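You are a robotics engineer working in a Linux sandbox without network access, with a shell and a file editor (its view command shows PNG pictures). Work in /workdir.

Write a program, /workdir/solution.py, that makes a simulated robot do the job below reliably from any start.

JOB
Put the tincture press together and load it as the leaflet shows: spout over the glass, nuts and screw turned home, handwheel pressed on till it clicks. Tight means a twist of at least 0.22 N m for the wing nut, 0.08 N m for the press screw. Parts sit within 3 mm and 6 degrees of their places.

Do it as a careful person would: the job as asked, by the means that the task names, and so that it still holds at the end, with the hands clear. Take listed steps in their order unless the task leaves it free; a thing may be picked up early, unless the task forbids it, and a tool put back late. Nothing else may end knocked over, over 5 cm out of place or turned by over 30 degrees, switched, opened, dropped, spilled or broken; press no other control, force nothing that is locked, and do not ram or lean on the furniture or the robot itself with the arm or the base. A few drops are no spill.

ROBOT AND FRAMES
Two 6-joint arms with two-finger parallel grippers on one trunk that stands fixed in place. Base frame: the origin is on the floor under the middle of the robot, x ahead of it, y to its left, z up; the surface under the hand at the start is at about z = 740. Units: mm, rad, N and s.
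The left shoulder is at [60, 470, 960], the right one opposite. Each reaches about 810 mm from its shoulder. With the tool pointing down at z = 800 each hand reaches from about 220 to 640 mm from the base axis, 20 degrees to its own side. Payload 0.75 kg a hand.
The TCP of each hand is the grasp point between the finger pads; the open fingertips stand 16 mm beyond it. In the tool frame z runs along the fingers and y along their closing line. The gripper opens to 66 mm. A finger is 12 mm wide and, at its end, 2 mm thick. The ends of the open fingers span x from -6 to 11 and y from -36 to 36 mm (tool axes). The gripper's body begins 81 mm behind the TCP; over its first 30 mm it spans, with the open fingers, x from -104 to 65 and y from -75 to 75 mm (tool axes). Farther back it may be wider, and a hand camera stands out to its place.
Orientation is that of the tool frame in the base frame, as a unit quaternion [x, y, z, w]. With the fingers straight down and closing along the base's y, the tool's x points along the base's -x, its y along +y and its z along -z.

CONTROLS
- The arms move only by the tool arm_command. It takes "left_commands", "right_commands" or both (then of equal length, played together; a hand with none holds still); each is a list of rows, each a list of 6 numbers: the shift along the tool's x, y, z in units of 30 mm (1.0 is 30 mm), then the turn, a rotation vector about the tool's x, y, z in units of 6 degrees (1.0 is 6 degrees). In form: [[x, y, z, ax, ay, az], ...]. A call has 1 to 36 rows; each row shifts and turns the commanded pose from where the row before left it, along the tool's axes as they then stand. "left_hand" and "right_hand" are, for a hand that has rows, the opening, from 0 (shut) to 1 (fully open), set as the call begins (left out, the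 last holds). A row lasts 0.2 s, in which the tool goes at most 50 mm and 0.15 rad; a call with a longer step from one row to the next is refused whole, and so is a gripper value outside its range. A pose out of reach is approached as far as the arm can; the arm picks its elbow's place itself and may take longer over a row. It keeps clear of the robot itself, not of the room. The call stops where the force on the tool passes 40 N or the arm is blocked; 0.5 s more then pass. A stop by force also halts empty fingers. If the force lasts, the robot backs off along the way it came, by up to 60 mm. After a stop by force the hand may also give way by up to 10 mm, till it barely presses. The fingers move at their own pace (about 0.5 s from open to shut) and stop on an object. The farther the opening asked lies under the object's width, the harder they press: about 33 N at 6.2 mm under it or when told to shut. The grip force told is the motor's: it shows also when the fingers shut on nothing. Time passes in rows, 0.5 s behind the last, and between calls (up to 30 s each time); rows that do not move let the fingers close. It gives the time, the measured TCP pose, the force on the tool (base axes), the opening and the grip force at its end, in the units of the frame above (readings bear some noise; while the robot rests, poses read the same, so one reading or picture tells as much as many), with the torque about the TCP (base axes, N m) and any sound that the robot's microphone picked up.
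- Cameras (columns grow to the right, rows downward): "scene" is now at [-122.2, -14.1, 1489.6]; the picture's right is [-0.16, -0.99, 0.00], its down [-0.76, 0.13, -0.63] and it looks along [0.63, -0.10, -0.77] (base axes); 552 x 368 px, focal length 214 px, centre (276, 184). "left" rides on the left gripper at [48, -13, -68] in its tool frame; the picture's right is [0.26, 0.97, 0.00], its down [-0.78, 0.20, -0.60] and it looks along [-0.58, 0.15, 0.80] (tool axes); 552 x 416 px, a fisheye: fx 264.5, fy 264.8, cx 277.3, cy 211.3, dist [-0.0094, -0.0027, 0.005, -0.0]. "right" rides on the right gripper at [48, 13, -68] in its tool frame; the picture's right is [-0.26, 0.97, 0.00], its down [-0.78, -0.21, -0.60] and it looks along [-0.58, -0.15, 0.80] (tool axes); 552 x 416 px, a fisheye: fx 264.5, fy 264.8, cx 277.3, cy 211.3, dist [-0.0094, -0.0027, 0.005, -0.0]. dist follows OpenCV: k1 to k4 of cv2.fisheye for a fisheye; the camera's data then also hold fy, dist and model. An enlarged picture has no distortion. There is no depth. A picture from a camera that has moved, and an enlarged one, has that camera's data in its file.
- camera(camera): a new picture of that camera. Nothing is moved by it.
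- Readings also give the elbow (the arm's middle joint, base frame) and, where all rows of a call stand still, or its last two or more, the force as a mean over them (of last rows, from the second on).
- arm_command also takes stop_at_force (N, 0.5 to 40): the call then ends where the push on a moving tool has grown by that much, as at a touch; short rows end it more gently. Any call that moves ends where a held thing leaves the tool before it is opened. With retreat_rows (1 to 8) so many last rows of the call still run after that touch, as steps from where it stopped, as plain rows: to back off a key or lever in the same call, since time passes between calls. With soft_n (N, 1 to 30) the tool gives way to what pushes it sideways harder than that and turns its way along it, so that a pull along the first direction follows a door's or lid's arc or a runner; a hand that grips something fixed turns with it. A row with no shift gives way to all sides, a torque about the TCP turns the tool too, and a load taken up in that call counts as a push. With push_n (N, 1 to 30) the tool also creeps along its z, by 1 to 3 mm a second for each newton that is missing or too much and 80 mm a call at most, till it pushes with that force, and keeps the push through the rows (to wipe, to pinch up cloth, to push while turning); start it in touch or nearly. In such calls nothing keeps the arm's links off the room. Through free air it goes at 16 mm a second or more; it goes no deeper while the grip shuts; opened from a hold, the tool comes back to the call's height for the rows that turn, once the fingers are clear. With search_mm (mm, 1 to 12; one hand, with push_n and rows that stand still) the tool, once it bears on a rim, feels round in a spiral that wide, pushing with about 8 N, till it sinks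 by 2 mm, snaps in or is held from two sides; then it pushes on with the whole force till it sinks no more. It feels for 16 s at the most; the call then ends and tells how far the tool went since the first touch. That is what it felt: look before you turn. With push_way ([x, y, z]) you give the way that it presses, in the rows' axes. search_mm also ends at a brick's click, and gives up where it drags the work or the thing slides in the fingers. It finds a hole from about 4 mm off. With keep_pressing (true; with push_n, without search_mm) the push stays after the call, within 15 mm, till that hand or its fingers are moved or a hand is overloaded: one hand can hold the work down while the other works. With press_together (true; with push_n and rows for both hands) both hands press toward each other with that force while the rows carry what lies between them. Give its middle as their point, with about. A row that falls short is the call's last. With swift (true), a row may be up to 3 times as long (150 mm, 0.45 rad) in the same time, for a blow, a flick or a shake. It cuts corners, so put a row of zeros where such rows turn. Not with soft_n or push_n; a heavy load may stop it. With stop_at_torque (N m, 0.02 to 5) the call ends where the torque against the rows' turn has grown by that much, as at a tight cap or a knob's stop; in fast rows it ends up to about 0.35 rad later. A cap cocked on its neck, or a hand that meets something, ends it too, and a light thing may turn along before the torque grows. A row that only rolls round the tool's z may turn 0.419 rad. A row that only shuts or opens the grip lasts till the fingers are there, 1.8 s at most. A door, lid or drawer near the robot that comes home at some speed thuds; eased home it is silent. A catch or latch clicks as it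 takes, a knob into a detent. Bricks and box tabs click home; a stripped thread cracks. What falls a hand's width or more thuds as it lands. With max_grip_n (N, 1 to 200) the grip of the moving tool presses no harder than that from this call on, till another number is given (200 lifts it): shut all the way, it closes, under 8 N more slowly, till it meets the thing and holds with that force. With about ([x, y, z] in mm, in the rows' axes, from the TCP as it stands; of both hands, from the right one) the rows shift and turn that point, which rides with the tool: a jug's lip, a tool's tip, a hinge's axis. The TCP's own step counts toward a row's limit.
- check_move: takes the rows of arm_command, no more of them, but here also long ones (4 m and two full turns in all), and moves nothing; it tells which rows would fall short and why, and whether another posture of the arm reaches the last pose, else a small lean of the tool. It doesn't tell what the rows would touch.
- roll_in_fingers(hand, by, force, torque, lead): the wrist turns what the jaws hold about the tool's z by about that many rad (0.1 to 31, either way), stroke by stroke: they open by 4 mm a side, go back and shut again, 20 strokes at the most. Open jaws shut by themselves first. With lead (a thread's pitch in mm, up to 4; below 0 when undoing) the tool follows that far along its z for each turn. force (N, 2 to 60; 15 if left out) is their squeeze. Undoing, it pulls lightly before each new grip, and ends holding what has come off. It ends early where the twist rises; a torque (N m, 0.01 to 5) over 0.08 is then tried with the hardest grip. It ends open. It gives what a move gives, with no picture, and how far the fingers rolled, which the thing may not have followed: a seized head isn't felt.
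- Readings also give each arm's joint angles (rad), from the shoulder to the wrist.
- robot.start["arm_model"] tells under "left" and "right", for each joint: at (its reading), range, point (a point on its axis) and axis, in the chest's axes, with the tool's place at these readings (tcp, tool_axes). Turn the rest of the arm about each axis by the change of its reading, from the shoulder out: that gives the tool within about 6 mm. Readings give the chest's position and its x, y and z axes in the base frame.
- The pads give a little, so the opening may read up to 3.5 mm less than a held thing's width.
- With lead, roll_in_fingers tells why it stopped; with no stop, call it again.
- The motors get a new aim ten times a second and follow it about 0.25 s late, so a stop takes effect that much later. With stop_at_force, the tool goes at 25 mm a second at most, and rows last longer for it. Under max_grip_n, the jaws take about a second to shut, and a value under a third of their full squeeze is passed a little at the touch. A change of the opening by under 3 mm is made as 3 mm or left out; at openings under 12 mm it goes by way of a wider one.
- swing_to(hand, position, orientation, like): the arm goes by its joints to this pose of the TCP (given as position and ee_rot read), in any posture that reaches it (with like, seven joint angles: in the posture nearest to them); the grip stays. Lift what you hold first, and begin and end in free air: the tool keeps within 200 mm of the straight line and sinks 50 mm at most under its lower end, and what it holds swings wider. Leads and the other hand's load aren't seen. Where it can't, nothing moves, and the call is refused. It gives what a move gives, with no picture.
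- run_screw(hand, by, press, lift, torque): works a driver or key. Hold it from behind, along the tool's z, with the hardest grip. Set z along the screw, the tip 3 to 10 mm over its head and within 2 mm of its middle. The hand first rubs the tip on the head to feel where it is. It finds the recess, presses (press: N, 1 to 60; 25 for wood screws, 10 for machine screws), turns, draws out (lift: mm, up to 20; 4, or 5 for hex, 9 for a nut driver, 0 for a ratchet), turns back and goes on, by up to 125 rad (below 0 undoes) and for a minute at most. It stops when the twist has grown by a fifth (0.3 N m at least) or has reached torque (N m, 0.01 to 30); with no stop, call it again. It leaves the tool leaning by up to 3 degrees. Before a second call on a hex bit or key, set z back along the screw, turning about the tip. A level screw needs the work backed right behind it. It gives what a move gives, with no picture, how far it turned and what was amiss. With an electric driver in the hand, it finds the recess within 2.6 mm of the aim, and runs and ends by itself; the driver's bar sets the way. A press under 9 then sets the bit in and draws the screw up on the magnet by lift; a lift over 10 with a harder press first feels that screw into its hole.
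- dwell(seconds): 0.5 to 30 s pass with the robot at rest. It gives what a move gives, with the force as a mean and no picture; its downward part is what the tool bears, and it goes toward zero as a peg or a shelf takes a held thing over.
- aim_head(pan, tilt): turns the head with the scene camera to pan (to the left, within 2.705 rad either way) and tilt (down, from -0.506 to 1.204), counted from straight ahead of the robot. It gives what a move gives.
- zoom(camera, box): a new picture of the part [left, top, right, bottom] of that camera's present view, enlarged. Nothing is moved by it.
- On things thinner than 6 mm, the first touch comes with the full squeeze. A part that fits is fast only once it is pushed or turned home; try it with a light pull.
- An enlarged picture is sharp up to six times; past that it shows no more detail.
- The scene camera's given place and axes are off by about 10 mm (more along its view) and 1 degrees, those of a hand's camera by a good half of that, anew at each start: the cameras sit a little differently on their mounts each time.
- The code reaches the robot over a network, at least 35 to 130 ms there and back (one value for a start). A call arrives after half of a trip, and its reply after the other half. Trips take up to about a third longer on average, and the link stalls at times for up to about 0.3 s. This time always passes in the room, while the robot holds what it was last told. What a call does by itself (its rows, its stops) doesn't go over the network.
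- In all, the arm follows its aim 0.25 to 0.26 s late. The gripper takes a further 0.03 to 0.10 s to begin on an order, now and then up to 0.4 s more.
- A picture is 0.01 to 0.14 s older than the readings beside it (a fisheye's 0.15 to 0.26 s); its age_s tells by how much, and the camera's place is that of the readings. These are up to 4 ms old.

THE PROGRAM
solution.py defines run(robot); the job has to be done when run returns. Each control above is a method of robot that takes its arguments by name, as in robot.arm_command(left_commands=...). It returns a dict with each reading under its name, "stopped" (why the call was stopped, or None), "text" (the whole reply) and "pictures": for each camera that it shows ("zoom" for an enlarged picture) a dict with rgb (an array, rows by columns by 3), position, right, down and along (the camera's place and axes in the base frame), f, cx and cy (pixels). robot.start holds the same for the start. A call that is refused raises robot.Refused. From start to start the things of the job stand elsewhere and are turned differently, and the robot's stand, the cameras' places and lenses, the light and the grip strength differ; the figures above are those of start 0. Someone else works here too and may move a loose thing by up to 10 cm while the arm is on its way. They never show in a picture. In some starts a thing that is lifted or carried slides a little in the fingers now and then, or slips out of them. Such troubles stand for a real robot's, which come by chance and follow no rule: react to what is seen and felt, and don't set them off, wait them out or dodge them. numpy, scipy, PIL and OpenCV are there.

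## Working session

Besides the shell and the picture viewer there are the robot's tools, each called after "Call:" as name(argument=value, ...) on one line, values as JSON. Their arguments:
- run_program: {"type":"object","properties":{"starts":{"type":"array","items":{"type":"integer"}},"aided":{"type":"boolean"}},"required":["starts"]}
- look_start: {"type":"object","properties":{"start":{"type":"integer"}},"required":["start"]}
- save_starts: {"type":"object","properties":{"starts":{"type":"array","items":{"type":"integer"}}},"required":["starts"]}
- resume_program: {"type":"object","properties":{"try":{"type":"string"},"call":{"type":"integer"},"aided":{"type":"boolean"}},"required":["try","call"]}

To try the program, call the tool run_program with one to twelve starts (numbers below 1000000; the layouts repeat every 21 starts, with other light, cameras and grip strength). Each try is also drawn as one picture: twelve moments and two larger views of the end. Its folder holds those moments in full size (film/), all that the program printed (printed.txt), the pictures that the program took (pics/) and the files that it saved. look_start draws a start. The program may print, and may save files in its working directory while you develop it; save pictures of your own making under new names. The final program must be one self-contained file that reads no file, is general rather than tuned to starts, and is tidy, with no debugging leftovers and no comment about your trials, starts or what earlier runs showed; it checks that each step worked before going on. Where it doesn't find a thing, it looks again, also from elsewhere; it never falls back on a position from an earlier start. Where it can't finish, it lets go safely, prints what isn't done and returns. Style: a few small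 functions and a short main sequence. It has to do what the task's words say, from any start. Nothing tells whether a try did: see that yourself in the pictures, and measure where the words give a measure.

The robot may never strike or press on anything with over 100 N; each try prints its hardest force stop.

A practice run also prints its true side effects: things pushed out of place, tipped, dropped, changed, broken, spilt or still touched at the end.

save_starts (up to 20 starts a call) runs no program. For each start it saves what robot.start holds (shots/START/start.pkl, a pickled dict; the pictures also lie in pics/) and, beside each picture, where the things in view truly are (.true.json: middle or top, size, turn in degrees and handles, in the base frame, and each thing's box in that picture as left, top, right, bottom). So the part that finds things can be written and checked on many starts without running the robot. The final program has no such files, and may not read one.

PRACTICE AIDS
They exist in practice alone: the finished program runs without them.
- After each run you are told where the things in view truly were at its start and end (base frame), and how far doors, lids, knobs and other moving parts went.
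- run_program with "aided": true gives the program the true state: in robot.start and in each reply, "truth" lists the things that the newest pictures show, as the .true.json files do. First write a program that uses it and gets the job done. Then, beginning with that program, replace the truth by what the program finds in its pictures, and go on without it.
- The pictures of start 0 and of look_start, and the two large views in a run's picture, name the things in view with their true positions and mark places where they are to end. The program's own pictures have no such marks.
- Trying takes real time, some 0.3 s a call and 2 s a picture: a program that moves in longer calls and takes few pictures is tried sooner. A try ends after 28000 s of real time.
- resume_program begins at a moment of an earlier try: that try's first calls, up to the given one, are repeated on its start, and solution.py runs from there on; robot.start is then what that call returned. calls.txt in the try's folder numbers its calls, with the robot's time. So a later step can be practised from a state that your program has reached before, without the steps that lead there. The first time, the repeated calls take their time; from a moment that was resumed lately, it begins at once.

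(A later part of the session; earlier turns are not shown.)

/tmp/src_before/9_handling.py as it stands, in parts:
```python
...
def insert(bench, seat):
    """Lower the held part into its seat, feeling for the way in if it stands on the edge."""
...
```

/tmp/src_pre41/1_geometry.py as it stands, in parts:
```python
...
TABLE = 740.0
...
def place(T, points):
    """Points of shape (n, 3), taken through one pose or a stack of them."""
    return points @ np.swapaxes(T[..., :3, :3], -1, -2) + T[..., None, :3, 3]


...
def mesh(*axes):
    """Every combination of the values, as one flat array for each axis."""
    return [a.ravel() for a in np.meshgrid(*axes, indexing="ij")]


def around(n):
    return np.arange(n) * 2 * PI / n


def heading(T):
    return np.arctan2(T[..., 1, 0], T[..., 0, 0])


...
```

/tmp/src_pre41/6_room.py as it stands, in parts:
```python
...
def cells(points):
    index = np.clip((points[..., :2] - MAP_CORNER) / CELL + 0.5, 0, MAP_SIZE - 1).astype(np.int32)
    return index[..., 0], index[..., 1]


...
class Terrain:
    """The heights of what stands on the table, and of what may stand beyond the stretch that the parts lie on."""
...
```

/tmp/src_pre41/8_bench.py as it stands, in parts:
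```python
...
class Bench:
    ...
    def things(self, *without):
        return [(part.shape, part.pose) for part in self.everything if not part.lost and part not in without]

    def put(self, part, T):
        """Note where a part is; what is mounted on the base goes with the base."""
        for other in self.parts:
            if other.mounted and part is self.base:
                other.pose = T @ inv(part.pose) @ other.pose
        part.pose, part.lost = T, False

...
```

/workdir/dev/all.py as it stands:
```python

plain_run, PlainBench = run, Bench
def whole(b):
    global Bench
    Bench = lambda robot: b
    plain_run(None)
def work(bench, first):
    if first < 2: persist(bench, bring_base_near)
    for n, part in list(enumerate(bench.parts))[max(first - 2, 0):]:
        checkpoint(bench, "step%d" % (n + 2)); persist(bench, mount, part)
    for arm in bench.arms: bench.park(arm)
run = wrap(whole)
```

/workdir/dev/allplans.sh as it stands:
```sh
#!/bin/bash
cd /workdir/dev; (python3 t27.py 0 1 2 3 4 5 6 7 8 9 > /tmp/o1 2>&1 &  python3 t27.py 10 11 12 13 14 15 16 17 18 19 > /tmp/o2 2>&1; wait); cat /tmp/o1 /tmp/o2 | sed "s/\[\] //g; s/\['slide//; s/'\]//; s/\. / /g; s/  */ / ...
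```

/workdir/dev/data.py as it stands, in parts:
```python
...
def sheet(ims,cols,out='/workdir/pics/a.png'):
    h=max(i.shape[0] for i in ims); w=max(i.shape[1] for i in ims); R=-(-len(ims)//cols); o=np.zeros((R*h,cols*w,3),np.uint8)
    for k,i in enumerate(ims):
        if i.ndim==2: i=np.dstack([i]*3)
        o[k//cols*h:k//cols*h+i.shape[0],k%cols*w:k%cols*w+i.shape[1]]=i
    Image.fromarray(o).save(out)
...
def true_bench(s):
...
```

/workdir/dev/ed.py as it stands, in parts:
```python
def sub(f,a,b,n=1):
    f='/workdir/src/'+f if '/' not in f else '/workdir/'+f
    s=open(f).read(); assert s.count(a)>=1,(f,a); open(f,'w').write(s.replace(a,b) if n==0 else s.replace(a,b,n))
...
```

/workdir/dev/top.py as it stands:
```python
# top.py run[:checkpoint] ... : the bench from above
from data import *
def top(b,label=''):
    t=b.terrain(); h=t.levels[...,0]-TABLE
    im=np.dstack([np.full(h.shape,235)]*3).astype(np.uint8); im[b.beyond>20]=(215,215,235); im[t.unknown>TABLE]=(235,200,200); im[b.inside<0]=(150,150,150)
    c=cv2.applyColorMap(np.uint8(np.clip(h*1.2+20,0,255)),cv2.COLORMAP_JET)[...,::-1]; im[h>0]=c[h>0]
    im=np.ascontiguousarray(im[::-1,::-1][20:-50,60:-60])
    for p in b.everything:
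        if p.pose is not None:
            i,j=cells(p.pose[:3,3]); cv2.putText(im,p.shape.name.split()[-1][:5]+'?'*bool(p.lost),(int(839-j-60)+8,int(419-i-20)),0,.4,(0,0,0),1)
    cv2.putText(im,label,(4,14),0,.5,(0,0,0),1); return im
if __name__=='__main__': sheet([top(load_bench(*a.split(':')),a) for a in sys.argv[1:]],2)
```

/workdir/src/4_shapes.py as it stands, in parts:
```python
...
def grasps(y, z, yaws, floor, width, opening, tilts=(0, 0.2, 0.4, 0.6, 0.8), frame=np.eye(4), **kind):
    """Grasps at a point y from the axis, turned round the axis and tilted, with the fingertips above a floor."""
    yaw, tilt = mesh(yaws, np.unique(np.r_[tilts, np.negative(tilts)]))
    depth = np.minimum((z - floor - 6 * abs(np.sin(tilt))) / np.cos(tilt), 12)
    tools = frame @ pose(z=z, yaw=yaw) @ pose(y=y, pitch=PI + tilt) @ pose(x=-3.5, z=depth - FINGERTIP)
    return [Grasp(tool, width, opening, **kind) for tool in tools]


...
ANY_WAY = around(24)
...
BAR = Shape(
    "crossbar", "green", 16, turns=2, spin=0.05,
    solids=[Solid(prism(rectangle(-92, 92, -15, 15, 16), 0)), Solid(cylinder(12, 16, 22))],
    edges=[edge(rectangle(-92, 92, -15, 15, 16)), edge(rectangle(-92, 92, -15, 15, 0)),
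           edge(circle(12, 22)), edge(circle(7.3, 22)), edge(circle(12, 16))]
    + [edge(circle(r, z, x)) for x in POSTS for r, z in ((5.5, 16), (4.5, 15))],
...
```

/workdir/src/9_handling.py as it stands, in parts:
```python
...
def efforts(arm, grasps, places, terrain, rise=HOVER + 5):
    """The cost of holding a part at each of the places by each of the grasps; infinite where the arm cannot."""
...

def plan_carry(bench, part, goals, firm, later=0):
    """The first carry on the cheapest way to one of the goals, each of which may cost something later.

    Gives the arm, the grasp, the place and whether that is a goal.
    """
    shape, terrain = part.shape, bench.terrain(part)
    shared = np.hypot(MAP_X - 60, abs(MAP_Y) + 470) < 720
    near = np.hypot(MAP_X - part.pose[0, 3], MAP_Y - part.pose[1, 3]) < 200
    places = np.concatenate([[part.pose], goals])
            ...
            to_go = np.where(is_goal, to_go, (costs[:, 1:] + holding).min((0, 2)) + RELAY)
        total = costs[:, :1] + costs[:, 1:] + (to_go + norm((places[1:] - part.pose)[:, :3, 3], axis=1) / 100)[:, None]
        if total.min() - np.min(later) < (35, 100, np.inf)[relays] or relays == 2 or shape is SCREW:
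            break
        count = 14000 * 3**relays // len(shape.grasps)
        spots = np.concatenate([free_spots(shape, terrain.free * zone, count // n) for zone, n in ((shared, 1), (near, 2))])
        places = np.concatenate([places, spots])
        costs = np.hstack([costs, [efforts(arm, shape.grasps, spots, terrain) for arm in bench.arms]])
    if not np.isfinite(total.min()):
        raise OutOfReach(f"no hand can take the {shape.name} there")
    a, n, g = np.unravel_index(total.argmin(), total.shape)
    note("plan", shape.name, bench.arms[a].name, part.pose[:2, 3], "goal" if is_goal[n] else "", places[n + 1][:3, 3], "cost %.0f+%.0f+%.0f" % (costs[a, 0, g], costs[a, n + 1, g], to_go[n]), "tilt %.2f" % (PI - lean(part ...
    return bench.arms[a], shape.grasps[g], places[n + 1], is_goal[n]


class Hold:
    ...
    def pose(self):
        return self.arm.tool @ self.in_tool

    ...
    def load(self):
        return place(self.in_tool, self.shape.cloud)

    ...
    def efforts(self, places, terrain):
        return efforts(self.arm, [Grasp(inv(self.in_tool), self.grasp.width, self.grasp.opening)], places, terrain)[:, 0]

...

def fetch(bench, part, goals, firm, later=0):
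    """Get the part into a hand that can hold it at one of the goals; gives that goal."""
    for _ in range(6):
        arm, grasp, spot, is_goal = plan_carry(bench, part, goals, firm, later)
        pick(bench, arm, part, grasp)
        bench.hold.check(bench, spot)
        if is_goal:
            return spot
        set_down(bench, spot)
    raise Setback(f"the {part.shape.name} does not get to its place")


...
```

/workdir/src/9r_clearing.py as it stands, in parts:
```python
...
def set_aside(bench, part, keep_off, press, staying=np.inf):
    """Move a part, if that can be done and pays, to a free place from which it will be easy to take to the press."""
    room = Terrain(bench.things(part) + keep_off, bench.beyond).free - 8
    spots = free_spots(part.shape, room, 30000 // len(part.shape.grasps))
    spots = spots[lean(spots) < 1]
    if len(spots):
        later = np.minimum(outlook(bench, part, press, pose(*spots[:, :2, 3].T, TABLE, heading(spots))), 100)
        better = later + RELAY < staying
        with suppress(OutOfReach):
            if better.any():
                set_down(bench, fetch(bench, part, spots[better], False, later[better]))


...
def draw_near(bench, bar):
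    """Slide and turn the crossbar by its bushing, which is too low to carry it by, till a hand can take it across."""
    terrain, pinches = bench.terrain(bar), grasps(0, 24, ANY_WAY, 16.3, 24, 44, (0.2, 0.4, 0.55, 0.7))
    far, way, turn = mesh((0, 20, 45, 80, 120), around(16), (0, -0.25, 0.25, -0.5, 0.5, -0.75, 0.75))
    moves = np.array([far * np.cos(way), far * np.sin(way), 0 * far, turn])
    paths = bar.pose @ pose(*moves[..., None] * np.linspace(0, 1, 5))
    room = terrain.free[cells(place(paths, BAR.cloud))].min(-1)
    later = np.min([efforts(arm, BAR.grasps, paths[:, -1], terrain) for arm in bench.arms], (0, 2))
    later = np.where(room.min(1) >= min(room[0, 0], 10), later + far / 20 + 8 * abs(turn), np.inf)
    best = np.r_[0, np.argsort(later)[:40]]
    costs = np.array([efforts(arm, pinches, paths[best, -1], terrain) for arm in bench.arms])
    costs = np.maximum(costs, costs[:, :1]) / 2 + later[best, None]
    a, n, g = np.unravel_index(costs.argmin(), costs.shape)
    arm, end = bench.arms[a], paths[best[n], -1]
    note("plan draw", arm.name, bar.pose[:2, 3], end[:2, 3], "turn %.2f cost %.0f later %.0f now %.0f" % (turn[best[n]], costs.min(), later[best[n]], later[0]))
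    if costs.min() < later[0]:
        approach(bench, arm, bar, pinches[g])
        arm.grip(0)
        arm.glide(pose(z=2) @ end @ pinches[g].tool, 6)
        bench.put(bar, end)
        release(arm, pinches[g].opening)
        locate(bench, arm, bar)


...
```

```bash
cd /workdir/dev; cat > t54.py <<'E'
from data import *
from top import top
ims=[]
for s,(x,y,t) in ((16,(361,-128,-.56)),(8,(371,-47,-1.05))):
    b=true_bench(s); bar=b.bar
    b.put(b.base,pose(x,y,TABLE,heading(b.base.pose)+t))
    terrain=b.terrain(bar); pinches=grasps(0, 24, ANY_WAY, 16.3, 24, 44, (0.2,0.4, 0.55, 0.7))
    far, way, turn = mesh((0, 20, 45, 80, 120), around(16), (0, -0.25, 0.25, -0.5, 0.5, -0.75, 0.75,-1,1))
    moves = np.array([far * np.cos(way), far * np.sin(way), 0 * far, turn])
    paths = bar.pose @ pose(*moves[..., None] * np.linspace(0, 1, 5))
    room = terrain.free[cells(place(paths, BAR.cloud))].min(-1)
    later = np.min([efforts(arm, BAR.grasps, paths[:, -1], terrain) for arm in b.arms], (0, 2))
    real=Terrain(b.things(bar),b.beyond*0).free[cells(place(paths, BAR.cloud))].min((1,2))
    out=b.beyond[cells(place(paths, BAR.cloud))].max((1,2))
    ok=np.flatnonzero((later<50)&(real>8)); ok=ok[np.argsort(out[ok])][:12]
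    c=np.array([efforts(arm, pinches, np.concatenate([[bar.pose],paths[ok, -1]]), terrain) for arm in b.arms]); c=np.maximum(c,c[:,:1]).min((0,2))
    print(s,room[0,0],c[0])
    for k,n in enumerate(ok): print((paths[n,-1]-bar.pose)[:2,3].round(),turn[n],'room %.0f real %.0f out %.0f later %.0f pinch %.0f'%(room[n].min(),real[n],out[n],later[n],c[k+1]))
    ims.append(top(b,str(s)))
sheet(ims,2)
E
python3 t54.py
```

```text
16 20.0 20.255049357272775
[-16. -12.] -0.25 room 12 real 42 out 9 later 26 pinch inf
[-10. -17.] -0.25 room 6 real 50 out 14 later 23 pinch 38
[-24. -38.] -0.25 room 4 real 46 out 17 later 20 pinch inf
[ -63. -102.] -1.0 room 0 real 20 out 24 later 5 pinch inf
[-42. -68.] -0.5 room 0 real 40 out 25 later 14 pinch inf
[-24. -38.] -0.5 room 0 real 37 out 25 later 24 pinch inf
[-42. -68.] -0.75 room 0 real 35 out 26 later 35 pinch inf
[ -7. -44.] -0.25 room 0 real 63 out 28 later 28 pinch inf
[ -63. -102.] -0.75 room 0 real 41 out 32 later 6 pinch inf
[-10. -17.] -0.5 room 0 real 34 out 34 later 42 pinch inf
[-42. -68.] -0.25 room 0 real 42 out 39 later 17 pinch inf
[ -7. -44.] -0.5 room 0 real 52 out 42 later 14 pinch 24
8 19.1814 42.54305076804821
[ -8. -44.] -0.25 room 0 real 30 out 32 later 32 pinch inf
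[ -64. -101.] -0.75 room 0 real 17 out 39 later 31 pinch inf
[ -8. -44.] 0.0 room 0 real 30 out 40 later 35 pinch inf
[ 17. -11.] -0.25 room 0 real 30 out 41 later 48 pinch 43
[ 10. -44.] -0.25 room 0 real 30 out 41 later 30 pinch inf
[-14. -79.] -0.5 room 0 real 30 out 50 later 30 pinch inf
[ -64. -101.] -0.5 room 0 real 14 out 57 later 13 pinch inf
[24. 38.] -0.5 room 0 real 9 out 62 later 23 pinch inf
[-14. -79.] -0.25 room 0 real 30 out 63 later 22 pinch inf
[ -21. -118.] -0.75 room 0 real 30 out 66 later 21 pinch 43
[-14. -79.] 0.0 room 0 real 30 out 71 later 28 pinch 43
[ -21. -118.] -1.0 room 0 real 30 out 72 later 20 pinch 43
```

View /workdir/shots/16/pics/000_scene.png

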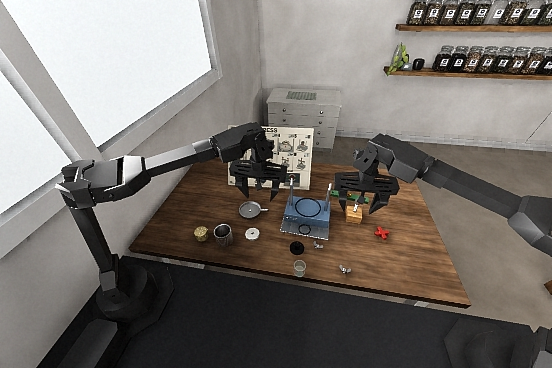

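```bash
cd /workdir; cat > /tmp/e3.py <<'E'
import sys; sys.path.insert(0,'/workdir/dev')
from ed import *
sub('9r_clearing.py','grasps(0, 24, ANY_WAY, 16.3, 24, 44, (0.2, 0.4, 0.55, 0.7))','grasps(0, 24, ANY_WAY, 16.3, 24, 40, (0.2, 0.35, 0.5, 0.65))')
sub('9r_clearing.py','room = terrain.free[cells(place(paths, BAR.cloud))].min(-1)','room = Terrain(bench.things(bar), bench.beyond - 55).free[cells(place(paths, BAR.cloud))].min(-1)')
sub('9r_clearing.py','[:40]]','[:80]]')
E
python3 /tmp/e3.py; ./build.sh note.py tell.py all.py; cd dev; (python3 t27.py 16 | cut -c1-250 & python3 t27.py 8 | cut -c1-250; wait); python3 - <<'E'
import pickle
for s in (16,8):
    print(*[l for l in pickle.load(open('/tmp/plan%d.pkl'%s,'rb'))[3] if l.startswith('plan') and ('draw' in l or 'crossbar' in l or 'holder' in l)],sep='\n'); print()
E
grep -h "plan crossbar" ../runs/03*_start8/notes.txt; grep -h -A8 "plan crossbar" ../runs/033_start8/notes.txt | head -12
```

```text
1933 solution.py
8 ok [] 81+6s aside 11 carries 11 slides 2 [] ["slide 103 ('r', '43+9', [-165.0, -98.0]) [371. -47.] turn -60 short -13"]
16 ok [] 94+7s aside 11 carries 12 slides 2 ['plan holder [-31. -18.] 18.829897327888197 52.70597193133411'] ["slide 126 ('r', '35+8', [-50.0, -122.0]) [ 361. -128.] turn -32 short -37"]
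plan draw right [ 681. -192.] [ 668. -271.] turn -0.75 cost 30 later 20 now inf
plan crossbar right [ 668. -271.]  [ 336. -106.  740.] cost 10+14+155 tilt 0.40
plan crossbar right [ 336. -106.] goal [ 654. -200.  740.] cost 19+50+61 tilt 0.80
plan holder [-31. -18.] 18.829897327888197 52.70597193133411
plan crossbar right [ 654. -200.] goal [ 648. -194.  740.] cost 19+19+25 tilt 0.80
plan crossbar right [ 648. -194.] goal [ 366. -154.  915.] cost 18+7+0 tilt 0.60

plan draw right [ 664. -267.] [ 643. -385.] turn -0.75 cost 48 later 33 now inf
plan crossbar right [ 643. -385.]  [378.  14. 740.] cost 21+2+35 tilt 0.20
plan crossbar left [378.  14.] goal [430. 292. 740.] cost 0+0+10 tilt 0.00
plan crossbar left [430. 292.] goal [344. -45. 915.] cost 5+5+0 tilt 0.40

462 plan crossbar right [ 664.1 -266.8]  [ 562. -148.  740.] cost 7+5+31 tilt 0.40
479 plan crossbar right [ 565.5 -145.8] goal [307.2 -76.3 915. ] cost 4+3+0 tilt 0.20
500 plan crossbar right [ 664.6 -266.3]  [352. -16. 740.] cost 7+5+25 tilt 0.40
519 plan crossbar right [352.1 -12.3] goal [ 393.  -180.3  915.4] cost 0+0+0 tilt 0.00
530 plan crossbar right [352.7 -12.8] goal [ 393.  -180.3  915.4] cost 1+0+0 tilt 0.02
500 plan crossbar right [ 664.6 -266.3]  [352. -16. 740.] cost 7+5+25 tilt 0.40
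502 measure crossbar right 0.86 [-0.8  2.2 -1.3  0.2 -0.2  0.1] 
506 measure crossbar right 0.84 [ 0.2 -0.1  0.8 -0.2  0.1 -0. ] 
507 at [ 0.6 -0.2 -0.2 -0.1  0.2  0.1]
510 hand crossbar 0.81 0.81 gap 23.4 [-0.  -0.1  0.1  0.5 -0.5  0.1]
512 hand crossbar 0.91 0.91 gap 23.4 [ 0.1 -0.2  0.2  0.1 -0.4 -0.1]
515 depth -2.5 [-0.   1.1  1.2] [-1.9 -4.   6.8]
519 measure crossbar right 0.93 [ 1.8  2.   0.1  0.2 -0.2  0.6] 
519 plan crossbar right [352.1 -12.3] goal [ 393.  -180.3  915.4] cost 0+0+0 tilt 0.00
522 measure crossbar right 0.89 [-0.1 -0.6  0.4  0.7  0.3 -0.3] 
524 measure crossbar right 0.86 [ 0.1 -0.1 -0.5  0.   0.2 -0. ] 
525 at [-3.9  1.5 -5.3  0.1 -0.8 -0.2]
```

```bash
cd /workdir; cat > /tmp/e4.py <<'E'
import sys; sys.path.insert(0,'/workdir/dev')
from ed import *
sub('9_handling.py','def plan_carry(bench, part, goals, firm, later=0):','def plan_carry(bench, part, goals, firm, later=0, limit=np.inf):')
sub('9_handling.py','    if not np.isfinite(total.min()):\n        raise OutOfReach','    if total.min() >= limit:\n        raise OutOfReach')
sub('9_handling.py','def fetch(bench, part, goals, firm, later=0):','def fetch(bench, part, goals, firm, later=0, limit=np.inf):')
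sub('9_handling.py','''    for _ in range(6):
        arm, grasp, spot, is_goal = plan_carry(bench, part, goals, firm, later)''','''    for relays in range(6):
        arm, grasp, spot, is_goal = plan_carry(bench, part, goals, firm, later, np.inf if relays else limit)''')
sub('9r_clearing.py','spots[better], False, later[better]))','spots[better], False, later[better], staying + 40))')
E
python3 /tmp/e4.py; ./build.sh note.py tell.py all.py; sed -i 's/17 18 19 >/17 18 19 20 >/' dev/allplans.sh; time dev/allplans.sh
```

```text
1933 solution.py
Still running in the background as job /tmp/bash_jobs.1000/ef7d9bfb5f87 (pid 26566).
```

```bash
cat /tmp/bash_jobs.1000/ef7d9bfb5f87/stdout; cd /workdir; python3 - <<'E'
import pickle
for s in (16,8,11):
    print(*[l for l in pickle.load(open('/tmp/plan%d.pkl'%s,'rb'))[3] if l.startswith('plan') and ('draw' in l or 'crossbar' in l or 'holder' in l)],sep='\n'); print()
E
```

```text
1933 solution.py
0 ok 53+4s as 4 car 11 sl 2 ["slide 61 ('r', '38+7', [-120.0, -90.0]) [339 -43.] turn -47 short -27"]
1 ok 52+7s as 7 car 11 sl 2 ["slide 45 ('l', '38+7', [-77.0, 32.0]) [321 -37.] turn 27 short -31"]
2 ok 70+7s as 4 car 11 sl 2 ["slide 149 ('r', '52+11', [-139.0, -68.0]) [364 36.] turn -50 short -9"]
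3 ok 81+5s as 4 car 11 sl 2 ["slide 43 ('r', '36+7', [-107.0, -75.0]) [320 37.] turn -41 short -31"]
4 ok 42+6s as 8 car 11 sl 1 ['plan holder [-31 18.] 14.599999999999998 inf ["slide 232 ('l', '57+16', [-239.0, 88.0]) [361 111.] turn -78 short -13"]
5 ok 83+7s as 11 car 13 sl 1 ["slide 185 ('r', '38+7', [-115.0, -171.0]) [ 428 -241.] turn -39 short -28"]
6 ok 34+4s as 7 car 11 sl 1 ["slide 158 ('l', '64+7', [-307.0, -13.0]) [308 59.] turn 82 short -24"]
7 ok 123+10s as 5 car 11 sl 3 ["slide 208 ('r', '55+18', [30.0, -318.0]) [375 -48.] turn 83 short -9"]
8 ok 89+4s as 11 car 11 sl 2 ["slide 103 ('r', '43+9', [-165.0, -98.0]) [371 -47.] turn -60 short -13"]
9 ok 73+9s as 13 car 12 sl 2 ['plan holder [-10 17.] 2.7344190677758706 inf ["slide 137 ('r', '51+7', [-21.0, -48.0]) [ 404 -135.] turn -17 short -18"]
10 ok 132+7s as 5 car 11 sl 2 ["slide 77 ('r', '54+9', [-142.0, -92.0]) [273 35.] turn -54 short -28"]
11 ok 58+9s as 4 car 11 sl 1 ["slide 156 ('r', '44+10', [-216.0, -83.0]) [ 379 -113.] turn 71 short -40"]
12 ok 70+6s as 5 car 11 sl 3 ["slide 139 ('r', '101+10', [-174.0, -113.0]) [349 -46.] turn -65 short -26"]
13 ok 43+6s as 7 car 11 sl 2 ['plan holder [-18 -31.] 32.196460042909294 inf ["slide 254 ('l', '99+8', [-100.0, 100.0]) [370 118.] turn -46 short -6"]
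14 ok 10+5s as 3 car 11 sl 0 []
15 ok 41+5s as 5 car 11 sl 1 ["slide 233 ('r', '57+17', [-311.0, -128.0]) [ 338 -138.] turn 93 short -34"]
16 ok 74+6s as 6 car 12 sl 2 ["slide 125 ('r', '35+8', [-50.0, -122.0]) [ 361 -128.] turn -32 short -37"]
17 ok 40+6s as 6 car 11 sl 1 ["slide 201 ('l', '56+7', [-215.0, 1.0]) [332 65.] turn 37 short -20"]
18 ok 114+7s as 4 car 11 sl 2 ["slide 40 ('l', '33+7', [-78.0, 52.0]) [323 -36.] turn 28 short -30"]
19 ok ['bundle 50+4s as 6 car 10 sl 2 ["slide 105 ('r', '55+7', [-125.0, -73.0]) [368 -45.] turn -45 short -15"]
20 ok 44+7s as 8 car 12 sl 1 ["slide 219 ('r', '69+16', [-230.0, -125.0]) [ 342 -110.] turn 79 short -29"]
plan draw right [ 681. -192.] [ 668. -271.] turn -0.75 cost 30 later 20 now inf
plan crossbar right [ 668. -271.] goal [ 366. -154.  915.] cost 10+5+0 tilt 0.40

plan draw right [ 664. -267.] [ 643. -385.] turn -0.75 cost 48 later 33 now inf
plan crossbar right [ 643. -385.]  [372.   8. 740.] cost 21+2+35 tilt 0.20
plan crossbar left [372.   8.] goal [426. 294. 740.] cost 0+0+10 tilt 0.00
plan crossbar left [426. 294.] goal [344. -45. 915.] cost 5+5+0 tilt 0.40

plan crossbar right [ 340. -118.] goal [ 262. -282.  740.] cost 5+14+19 tilt 0.40
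plan crossbar right [ 262. -282.] goal [ 365. -137.  915.] cost 14+5+0 tilt 0.40
```

```bash
cd /workdir; cat runs/040_*/printed.txt | cut -c1-100; free -m; cp -r src /tmp/src_041
```

```text
real 2409 5 setbacks 308 MB
real 2586 3 setbacks 311 MB
real 2140 2 setbacks 363 MB
real 2152 1 setbacks 329 MB
real 2516 2 setbacks 318 MB
real 2524 4 setbacks 754 MB
real 2319 8 setbacks 430 MB
real 2190 1 setbacks 313 MB
Stopped, as the crossbar cannot be found. Not mounted: glass, pan, disc, sleeve, bundle, plate, cros
real 1101 8 setbacks 266 MB
real 2055 2 setbacks 312 MB
               total        used        free      shared  buff/cache   available
Mem:            3984         354        3462          13         420        3630
Swap:              0           0           0
```

Call:
run_program(starts=[43,45,48,50,51,55,57,60,62,79])

```text
start 43: the program ran to its end; ended at 2268 s after 885 calls; force stops 0; side effects: none; picture: runs/042_start43/film.png
truly, at the start (base frame, mm): tincture press base middle [414.0, 47.0, 844.0], turned 14.0 degrees; dram glass middle [250.0, 37.0, 762.0], turned 69.0 degrees; spouted drip pan middle [472.0, 264.0, 749.0], turned 76.0 degrees; grooved drain disc middle [254.0, 373.0, 745.0], turned 108.0 degrees; perforated sleeve middle [469.0, 432.0, 772.0], turned -27.0 degrees; muslin herb bundle middle [236.0, 159.0, 760.0], turned -46.0 degrees; black press plate middle [233.0, -46.0, 757.0], turned 90.0 degrees; green crossbar middle [416.0, -110.0, 751.0], turned -3.0 degrees; wing nut middle [422.0, -377.0, 748.0], turned -97.0 degrees; wing nut middle [356.0, -332.0, 748.0], turned -26.0 degrees; press screw middle [441.0, -221.0, 803.0], turned -105.0 degrees; red handwheel middle [263.0, -190.0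, 750.0], turned 160.0 degrees; press screw holder middle [441.0, -221.0, 760.0], turned -105.0 degrees
truly, at the end (base frame, mm): tincture press base middle [344.0, 67.0, 844.0], turned 46.0 degrees; dram glass middle [386.0, 27.0, 770.0], turned -153.0 degrees; spouted drip pan middle [337.0, 73.0, 805.0], turned 46.0 degrees; grooved drain disc middle [323.0, 85.0, 805.0], turned -56.0 degrees; perforated sleeve middle [324.0, 86.0, 832.0], turned -25.0 degrees; black press plate middle [323.0, 87.0, 867.0], turned 92.0 degrees; green crossbar middle [325.0, 86.0, 926.0], turned 46.0 degrees; wing nut middle [377.0, 140.0, 942.0], turned -118.0 degrees; wing nut middle [273.0, 31.0, 942.0], turned -74.0 degrees; press screw middle [325.0, 86.0, 934.0], turned 2.0 degrees; red handwheel middle [325.0, 86.0, 990.0], turned 92.0 degrees; press screw holder middle [440.0, -221.0, 760.0], turned -105.0 degrees
real 2729 3 setbacks 323 MB

start 45: the program ran to its end; ended at 2450 s after 958 calls; force stops 0; side effects: none; picture: runs/042_start45/film.png
truly, at the start (base frame, mm): tincture press base middle [475.0, 36.0, 844.0], turned 133.0 degrees; dram glass middle [247.0, 43.0, 762.0], turned -98.0 degrees; spouted drip pan middle [429.0, 298.0, 749.0], turned -68.0 degrees; grooved drain disc middle [269.0, 328.0, 745.0], turned 70.0 degrees; perforated sleeve middle [299.0, 442.0, 772.0], turned 163.0 degrees; muslin herb bundle middle [247.0, 203.0, 760.0], turned -180.0 degrees; black press plate middle [468.0, -311.0, 757.0], turned 82.0 degrees; green crossbar middle [289.0, -197.0, 751.0], turned 55.0 degrees; wing nut middle [194.0, -68.0, 748.0], turned -166.0 degrees; wing nut middle [258.0, -23.0, 748.0], turned 40.0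 degrees; press screw middle [418.0, -181.0, 803.0], turned -105.0 degrees; red handwheel middle [509.0, -179.0, 750.0], turned 115.0 degrees; press screw holder middle [418.0, -181.0, 760.0], turned -105.0 degrees; tincture press leaflet middle [635.0, 410.0, 873.0], turned -90.0 degrees
truly, at the end (base frame, mm): tincture press base middle [309.0, 49.0, 844.0], turned 90.0 degrees; dram glass middle [367.0, 49.0, 770.0], turned -141.0 degrees; spouted drip pan middle [301.0, 48.0, 805.0], turned 91.0 degrees; grooved drain disc middle [283.0, 47.0, 805.0], turned 116.0 degrees; perforated sleeve middle [282.0, 46.0, 832.0], turned -131.0 degrees; black press plate middle [282.0, 47.0, 867.0], turned -98.0 degrees; green crossbar middle [282.0, 49.0, 926.0], turned -90.0 degrees; wing nut middle [283.0, -26.0, 942.0], turned 179.0 degrees; wing nut middle [282.0, 124.0, 942.0], turned 135.0 degrees; press screw middle [282.0, 49.0, 934.0], turned -29.0 degrees; red handwheel middle [282.0, 49.0, 990.0], turned 62.0 degrees; tincture press leaflet middle [635.0, 410.0, 873.0], turned -90.0 degrees
real 2606 0 setbacks 375 MB

start 48: the program ran to its end; ended at 2353 s after 929 calls; force stops 0; side effects: none; picture: runs/042_start48/film.png
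truly, at the start (base frame, mm): tincture press base middle [516.0, 40.0, 844.0], turned -93.0 degrees; dram glass middle [267.0, 266.0, 762.0], turned -172.0 degrees; spouted drip pan middle [299.0, 113.0, 749.0], turned -96.0 degrees; grooved drain disc middle [531.0, 258.0, 745.0], turned 154.0 degrees; perforated sleeve middle [465.0, 472.0, 772.0], turned 39.0 degrees; muslin herb bundle middle [244.0, 432.0, 760.0], turned 99.0 degrees; black press plate middle [293.0, -83.0, 757.0], turned 113.0 degrees; green crossbar middle [570.0, -203.0, 751.0], turned 86.0 degrees; wing nut middle [222.0, 205.0, 748.0], turned -31.0 degrees; wing nut middle [205.0, -255.0, 748.0], turned -87.0 degrees; press screw middle [452.0, -149.0, 803.0], turned -86.0 degrees; red handwheel middle [413.0, -249.0, 750.0], turned 129.0 degrees; press screw holder middle [452.0, -149.0, 760.0], turned -86.0 degrees
truly, at the end (base frame, mm): tincture press base middle [310.0, 79.0, 844.0], turned -11.0 degrees; dram glass middle [298.0, 23.0, 770.0], turned 58.0 degrees; spouted drip pan middle [312.0, 89.0, 805.0], turned -13.0 degrees; perforated sleeve middle [315.0, 107.0, 832.0], turned 57.0 degrees; black press plate middle [315.0, 108.0, 867.0], turned 72.0 degrees; green crossbar middle [315.0, 106.0, 926.0], turned 169.0 degrees; wing nut middle [388.0, 90.0, 942.0], turned -27.0 degrees; wing nut middle [241.0, 120.0, 942.0], turned -131.0 degrees; press screw middle [469.0, -191.0, 773.0], turned -139.0 degrees; red handwheel middle [413.0, -249.0, 750.0], turned 129.0 degrees
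Stopped, as the press screw cannot be found. Not mounted: press screw, handwheel
real 2483 10 setbacks 500 MB

start 50: the program ran to its end; ended at 1680 s after 631 calls; force stops 0; side effects: none; picture: runs/042_start50/film.png
truly, at the start (base frame, mm): tincture press base middle [604.0, 2.0, 844.0], turned 100.0 degrees; dram glass middle [375.0, 311.0, 762.0], turned -168.0 degrees; spouted drip pan middle [548.0, 226.0, 749.0], turned -96.0 degrees; grooved drain disc middle [437.0, 455.0, 745.0], turned 33.0 degrees; perforated sleeve middle [336.0, 218.0, 772.0], turned 114.0 degrees; muslin herb bundle middle [331.0, -37.0, 760.0], turned 160.0 degrees; black press plate middle [389.0, -186.0, 757.0], turned 155.0 degrees; green crossbar middle [664.0, -267.0, 751.0], turned 80.0 degrees; wing nut middle [454.0, 13.0, 748.0], turned 88.0 degrees; wing nut middle [420.0, -379.0, 748.0], turned 46.0 degrees; press screw middle [575.0, -289.0, 803.0], turned -122.0 degrees; red handwheel middle [281.0, -243.0, 750.0], turned -55.0 degrees; press screw holder middle [575.0, -289.0, 760.0], turned -122.0 degrees
truly, at the end (base frame, mm): tincture press base middle [352.0, 47.0, 844.0], turned 82.0 degrees; dram glass middle [410.0, 38.0, 770.0], turned 126.0 degrees; spouted drip pan middle [343.0, 48.0, 805.0], turned 81.0 degrees; grooved drain disc middle [326.0, 50.0, 805.0], turned -5.0 degrees; perforated sleeve middle [326.0, 50.0, 832.0], turned 136.0 degrees; muslin herb bundle middle [326.0, 50.0, 830.0], turned 136.0 degrees; black press plate middle [389.0, -186.0, 757.0], turned 155.0 degrees; green crossbar middle [489.0, -144.0, 751.0], turned -24.0 degrees; wing nut middle [432.0, 374.0, 751.0], turned 30.0 degrees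; wing nut middle [331.0, -324.0, 751.0], turned -88.0 degrees; press screw middle [545.0, -270.0, 803.0], turned -123.0 degrees; red handwheel middle [281.0, -243.0, 750.0], turned -55.0 degrees
Stopped, as no hand can take the bundle there. Not mounted: bundle, plate, crossbar, wing nut, wing nut, press screw, handwheel
real 2186 12 setbacks 521 MB

start 51: the program ran to its end; ended at 2440 s after 1018 calls; force stops 0; side effects: none; picture: runs/042_start51/film.png
truly, at the start (base frame, mm): tincture press base middle [499.0, -51.0, 844.0], turned -75.0 degrees; dram glass middle [280.0, 159.0, 762.0], turned -58.0 degrees; spouted drip pan middle [576.0, 169.0, 749.0], turned -120.0 degrees; grooved drain disc middle [442.0, 123.0, 745.0], turned -77.0 degrees; perforated sleeve middle [541.0, 401.0, 772.0], turned -66.0 degrees; muslin herb bundle middle [334.0, 407.0, 760.0], turned 115.0 degrees; black press plate middle [306.0, 42.0, 757.0], turned 62.0 degrees; green crossbar middle [553.0, -329.0, 751.0], turned -170.0 degrees; wing nut middle [315.0, -153.0, 748.0], turned -22.0 degrees; wing nut middle [467.0, -239.0, 748.0], turned 73.0 degrees; press screw middle [554.0, -241.0, 803.0], turned -77.0 degrees; red handwheel middle [409.0, -419.0, 750.0], turned -27.0 degrees; press screw holder middle [554.0, -241.0, 760.0], turned -77.0 degrees
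truly, at the end (base frame, mm): tincture press base middle [382.0, -150.0, 844.0], turned -1.0 degrees; dram glass middle [381.0, -208.0, 770.0], turned -58.0 degrees; spouted drip pan middle [381.0, -142.0, 805.0], turned 0.0 degrees; grooved drain disc middle [381.0, -124.0, 805.0], turned -101.0 degrees; perforated sleeve middle [380.0, -123.0, 832.0], turned 146.0 degrees; muslin herb bundle middle [382.0, -125.0, 830.0], turned -156.0 degrees; black press plate middle [380.0, -122.0, 867.0], turned -44.0 degrees; green crossbar middle [381.0, -124.0, 926.0], turned 179.0 degrees; wing nut middle [307.0, -123.0, 942.0], turned 179.0 degrees; wing nut middle [457.0, -125.0, 942.0], turned -123.0 degrees; press screw middle [381.0, -124.0, 934.0], turned 43.0 degrees; red handwheel middle [381.0, -124.0, 990.0], turned 133.0 degrees
real 2529 1 setbacks 602 MB

start 55: the program ran to its end; ended at 2487 s after 994 calls; force stops 0; side effects: none; picture: runs/042_start55/film.png
truly, at the start (base frame, mm): tincture press base middle [483.0, 137.0, 844.0], turned -100.0 degrees; dram glass middle [469.0, 499.0, 762.0], turned -10.0 degrees; spouted drip pan middle [612.0, 412.0, 749.0], turned -40.0 degrees; grooved drain disc middle [328.0, 272.0, 745.0], turned -14.0 degrees; perforated sleeve middle [401.0, 398.0, 772.0], turned -161.0 degrees; muslin herb bundle middle [445.0, 303.0, 760.0], turned -157.0 degrees; black press plate middle [419.0, -231.0, 757.0], turned -18.0 degrees; green crossbar middle [645.0, 116.0, 751.0], turned -91.0 degrees; wing nut middle [388.0, -33.0, 748.0], turned -151.0 degrees; wing nut middle [529.0, -9.0, 748.0], turned -17.0 degrees; press screw middle [567.0, -89.0, 803.0], turned -72.0 degrees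; red handwheel middle [452.0, -117.0, 750.0], turned -119.0 degrees; press screw holder middle [567.0, -89.0, 760.0], turned -72.0 degrees
truly, at the end (base frame, mm): tincture press base middle [368.0, 122.0, 844.0], turned -174.0 degrees; dram glass middle [361.0, 179.0, 770.0], turned -168.0 degrees; spouted drip pan middle [369.0, 114.0, 805.0], turned -176.0 degrees; grooved drain disc middle [370.0, 96.0, 805.0], turned -52.0 degrees; perforated sleeve middle [369.0, 96.0, 832.0], turned 148.0 degrees; black press plate middle [368.0, 96.0, 867.0], turned -131.0 degrees; green crossbar middle [370.0, 96.0, 926.0], turned -174.0 degrees; wing nut middle [445.0, 104.0, 942.0], turned 68.0 degrees; wing nut middle [296.0, 88.0, 942.0], turned 142.0 degrees; press screw middle [370.0, 96.0, 934.0], turned -66.0 degrees; red handwheel middle [370.0, 96.0, 990.0], turned -67.0 degrees
real 2670 4 setbacks 654 MB

start 57: the program ran to its end; ended at 2124 s after 890 calls; force stops 0; side effects: none; picture: runs/042_start57/film.png
truly, at the start (base frame, mm): tincture press base middle [548.0, -68.0, 844.0], turned -87.0 degrees; dram glass middle [318.0, 252.0, 762.0], turned 33.0 degrees; spouted drip pan middle [459.0, 175.0, 749.0], turned -17.0 degrees; grooved drain disc middle [240.0, 338.0, 745.0], turned 83.0 degrees; perforated sleeve middle [391.0, -2.0, 772.0], turned 120.0 degrees; muslin herb bundle middle [364.0, 391.0, 760.0], turned 159.0 degrees; black press plate middle [279.0, 111.0, 757.0], turned 136.0 degrees; green crossbar middle [420.0, -229.0, 751.0], turned -5.0 degrees; wing nut middle [283.0, -78.0, 748.0], turned 35.0 degrees; wing nut middle [288.0, -148.0, 748.0], turned -118.0 degrees; press screw middle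 [415.0, -326.0, 803.0], turned -84.0 degrees; red handwheel middle [304.0, -500.0, 750.0], turned -119.0 degrees; press screw holder middle [415.0, -326.0, 760.0], turned -84.0 degrees
truly, at the end (base frame, mm): tincture press base middle [391.0, -131.0, 844.0], turned -11.0 degrees; dram glass middle [379.0, -188.0, 770.0], turned 157.0 degrees; spouted drip pan middle [392.0, -121.0, 805.0], turned -11.0 degrees; grooved drain disc middle [395.0, -103.0, 805.0], turned -170.0 degrees; perforated sleeve middle [394.0, -103.0, 832.0], turned 76.0 degrees; muslin herb bundle middle [395.0, -105.0, 830.0], turned 14.0 degrees; black press plate middle [394.0, -103.0, 867.0], turned 110.0 degrees; green crossbar middle [395.0, -105.0, 926.0], turned -11.0 degrees; wing nut middle [469.0, -119.0, 942.0], turned 79.0 degrees; wing nut middle [322.0, -91.0, 942.0], turned 127.0 degrees; press screw middle [395.0, -105.0, 934.0], turned -11.0 degrees; red handwheel middle [395.0, -105.0, 990.0], turned 171.0 degrees; press screw holder middle [415.0, -326.0, 760.0], turned -84.0 degrees
real 2298 2 setbacks 613 MB

start 60: the program ran to its end; ended at 2190 s after 884 calls; force stops 0; side effects: none; picture: runs/042_start60/film.png
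truly, at the start (base frame, mm): tincture press base middle [487.0, 47.0, 844.0], turned 92.0 degrees; dram glass middle [403.0, 426.0, 762.0], turned -176.0 degrees; spouted drip pan middle [480.0, 264.0, 749.0], turned -20.0 degrees; grooved drain disc middle [315.0, 274.0, 745.0], turned 12.0 degrees; perforated sleeve middle [307.0, 161.0, 772.0], turned -162.0 degrees; muslin herb bundle middle [253.0, 383.0, 760.0], turned -13.0 degrees; black press plate middle [273.0, -138.0, 757.0], turned -50.0 degrees; green crossbar middle [439.0, -107.0, 751.0], turned 6.0 degrees; wing nut middle [294.0, 39.0, 748.0], turned -136.0 degrees; wing nut middle [433.0, -411.0, 748.0], turned 42.0 degrees; press screw middle [519.0, -239.0, 803.0], turned -87.0 degrees; red handwheel middle [322.0, -255.0, 750.0], turned -4.0 degrees; press screw holder middle [519.0, -239.0, 760.0], turned -87.0 degrees
truly, at the end (base frame, mm): tincture press base middle [318.0, -50.0, 844.0], turned 91.0 degrees; dram glass middle [376.0, -48.0, 770.0], turned 111.0 degrees; spouted drip pan middle [310.0, -51.0, 805.0], turned 91.0 degrees; grooved drain disc middle [292.0, -51.0, 805.0], turned 149.0 degrees; perforated sleeve middle [292.0, -50.0, 832.0], turned 170.0 degrees; black press plate middle [292.0, -49.0, 867.0], turned 178.0 degrees; green crossbar middle [292.0, -50.0, 926.0], turned -89.0 degrees; wing nut middle [291.0, 24.0, 942.0], turned -165.0 degrees; wing nut middle [294.0, -125.0, 942.0], turned -117.0 degrees; press screw middle [292.0, -50.0, 934.0], turned -58.0 degrees; red handwheel middle [292.0, -50.0, 990.0], turned -147.0 degrees
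real 2574 1 setbacks 705 MB

start 62: the program ran to its end; ended at 2319 s after 914 calls; force stops 0; side effects: none; picture: runs/042_start62/film.png
truly, at the start (base frame, mm): tincture press base middle [473.0, -6.0, 844.0], turned -98.0 degrees; dram glass middle [255.0, 137.0, 762.0], turned -172.0 degrees; spouted drip pan middle [502.0, 213.0, 749.0], turned -62.0 degrees; grooved drain disc middle [294.0, -2.0, 745.0], turned -179.0 degrees; perforated sleeve middle [512.0, 400.0, 772.0], turned -33.0 degrees; muslin herb bundle middle [345.0, 303.0, 760.0], turned 146.0 degrees; black press plate middle [284.0, -114.0, 757.0], turned 104.0 degrees; green crossbar middle [669.0, -153.0, 751.0], turned 72.0 degrees; wing nut middle [418.0, -231.0, 748.0], turned 90.0 degrees; wing nut middle [305.0, -308.0, 748.0], turned -59.0 degrees; press screw middle [484.0, -228.0, 803.0], turned -100.0 degrees; red handwheel middle [385.0, -416.0, 750.0], turned -92.0 degrees; press screw holder middle [484.0, -228.0, 760.0], turned -100.0 degrees
truly, at the end (base frame, mm): tincture press base middle [351.0, -107.0, 844.0], turned -19.0 degrees; dram glass middle [332.0, -162.0, 770.0], turned -86.0 degrees; spouted drip pan middle [353.0, -99.0, 805.0], turned -20.0 degrees; grooved drain disc middle [359.0, -82.0, 805.0], turned -89.0 degrees; perforated sleeve middle [360.0, -82.0, 832.0], turned 157.0 degrees; muslin herb bundle middle [358.0, -81.0, 830.0], turned -9.0 degrees; black press plate middle [360.0, -81.0, 867.0], turned 71.0 degrees; green crossbar middle [360.0, -82.0, 926.0], turned -19.0 degrees; wing nut middle [430.0, -107.0, 942.0], turned -170.0 degrees; wing nut middle [288.0, -57.0, 942.0], turned -123.0 degrees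; press screw middle [360.0, -82.0, 934.0], turned 162.0 degrees; red handwheel middle [360.0, -82.0, 990.0], turned 72.0 degrees; press screw holder middle [482.0, -230.0, 760.0], turned -100.0 degrees
real 2482 3 setbacks 712 MB

start 79: the program ran to its end; ended at 2444 s after 983 calls; force stops 0; side effects: none; picture: runs/042_start79/film.png
truly, at the start (base frame, mm): tincture press base middle [509.0, -2.0, 844.0], turned -93.0 degrees; dram glass middle [269.0, 5.0, 762.0], turned -133.0 degrees; spouted drip pan middle [520.0, 238.0, 749.0], turned 12.0 degrees; grooved drain disc middle [395.0, 212.0, 745.0], turned 131.0 degrees; perforated sleeve middle [350.0, 316.0, 772.0], turned -91.0 degrees; muslin herb bundle middle [351.0, 415.0, 760.0], turned 125.0 degrees; black press plate middle [361.0, 23.0, 757.0], turned -70.0 degrees; green crossbar middle [681.0, -192.0, 751.0], turned 81.0 degrees; wing nut middle [300.0, -155.0, 748.0], turned 74.0 degrees; wing nut middle [383.0, -56.0, 748.0], turned 62.0 degrees; press screw middle [559.0, -205.0, 803.0], turned -93.0 degrees; red handwheel middle [482.0, -311.0, 750.0], turned 107.0 degrees; press screw holder middle [559.0, -205.0, 760.0], turned -93.0 degrees
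truly, at the end (base frame, mm): tincture press base middle [380.0, -115.0, 844.0], turned -170.0 degrees; dram glass middle [370.0, -58.0, 770.0], turned -107.0 degrees; spouted drip pan middle [381.0, -124.0, 805.0], turned -171.0 degrees; grooved drain disc middle [383.0, -142.0, 805.0], turned 157.0 degrees; perforated sleeve middle [382.0, -142.0, 832.0], turned 177.0 degrees; muslin herb bundle middle [382.0, -144.0, 830.0], turned -136.0 degrees; black press plate middle [381.0, -141.0, 867.0], turned 91.0 degrees; green crossbar middle [384.0, -141.0, 926.0], turned 9.0 degrees; wing nut middle [459.0, -128.0, 942.0], turned -128.0 degrees; wing nut middle [311.0, -153.0, 942.0], turned -19.0 degrees; press screw middle [384.0, -141.0, 934.0], turned 40.0 degrees; red handwheel middle [384.0, -141.0, 990.0], turned 40.0 degrees
real 2631 2 setbacks 406 MB
```

```bash
cd /workdir; for r in runs/042_*; do echo == $r $(tail -1 $r/notes.txt | cut -c1-10); grep -E "SETBACK" $r/notes.txt | cut -c1-110 | uniq -f1; done
```

```text
== runs/042_start43 884 SITS h
111 SETBACK the fingers did not get round the wing nut
143 SETBACK the wing nut is not in the hand as it should be
221 SETBACK the fingers did not get round the wing nut
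== runs/042_start45 957 SITS h
== runs/042_start48 922 SETBAC
813 SETBACK the press screw does not go down
832 SETBACK the press screw is not where it was
843 SETBACK the press screw cannot be found
== runs/042_start50 625 SETBAC
137 SETBACK the wing nut is not in the hand as it should be
228 SETBACK the fingers did not get round the wing nut
549 SETBACK the bundle did not go into its place
557 SETBACK no hand can take the bundle there
== runs/042_start51 1017 SITS
346 SETBACK the glass did not go into its place
== runs/042_start55 993 SITS h
85 SETBACK the crossbar is not where it was
168 SETBACK the wing nut is not where it was
193 SETBACK the wing nut has slid in the hand
== runs/042_start57 889 SITS h
295 SETBACK the pan did not go into its place
== runs/042_start60 883 SITS h
117 SETBACK the wing nut has slid in the hand
== runs/042_start62 913 SITS h
195 SETBACK the wing nut is not where it was
325 SETBACK the pan is not in the hand as it should be
360 SETBACK the pan is not where it was
== runs/042_start79 982 SITS h
152 SETBACK the fingers did not get round the wing nut
```

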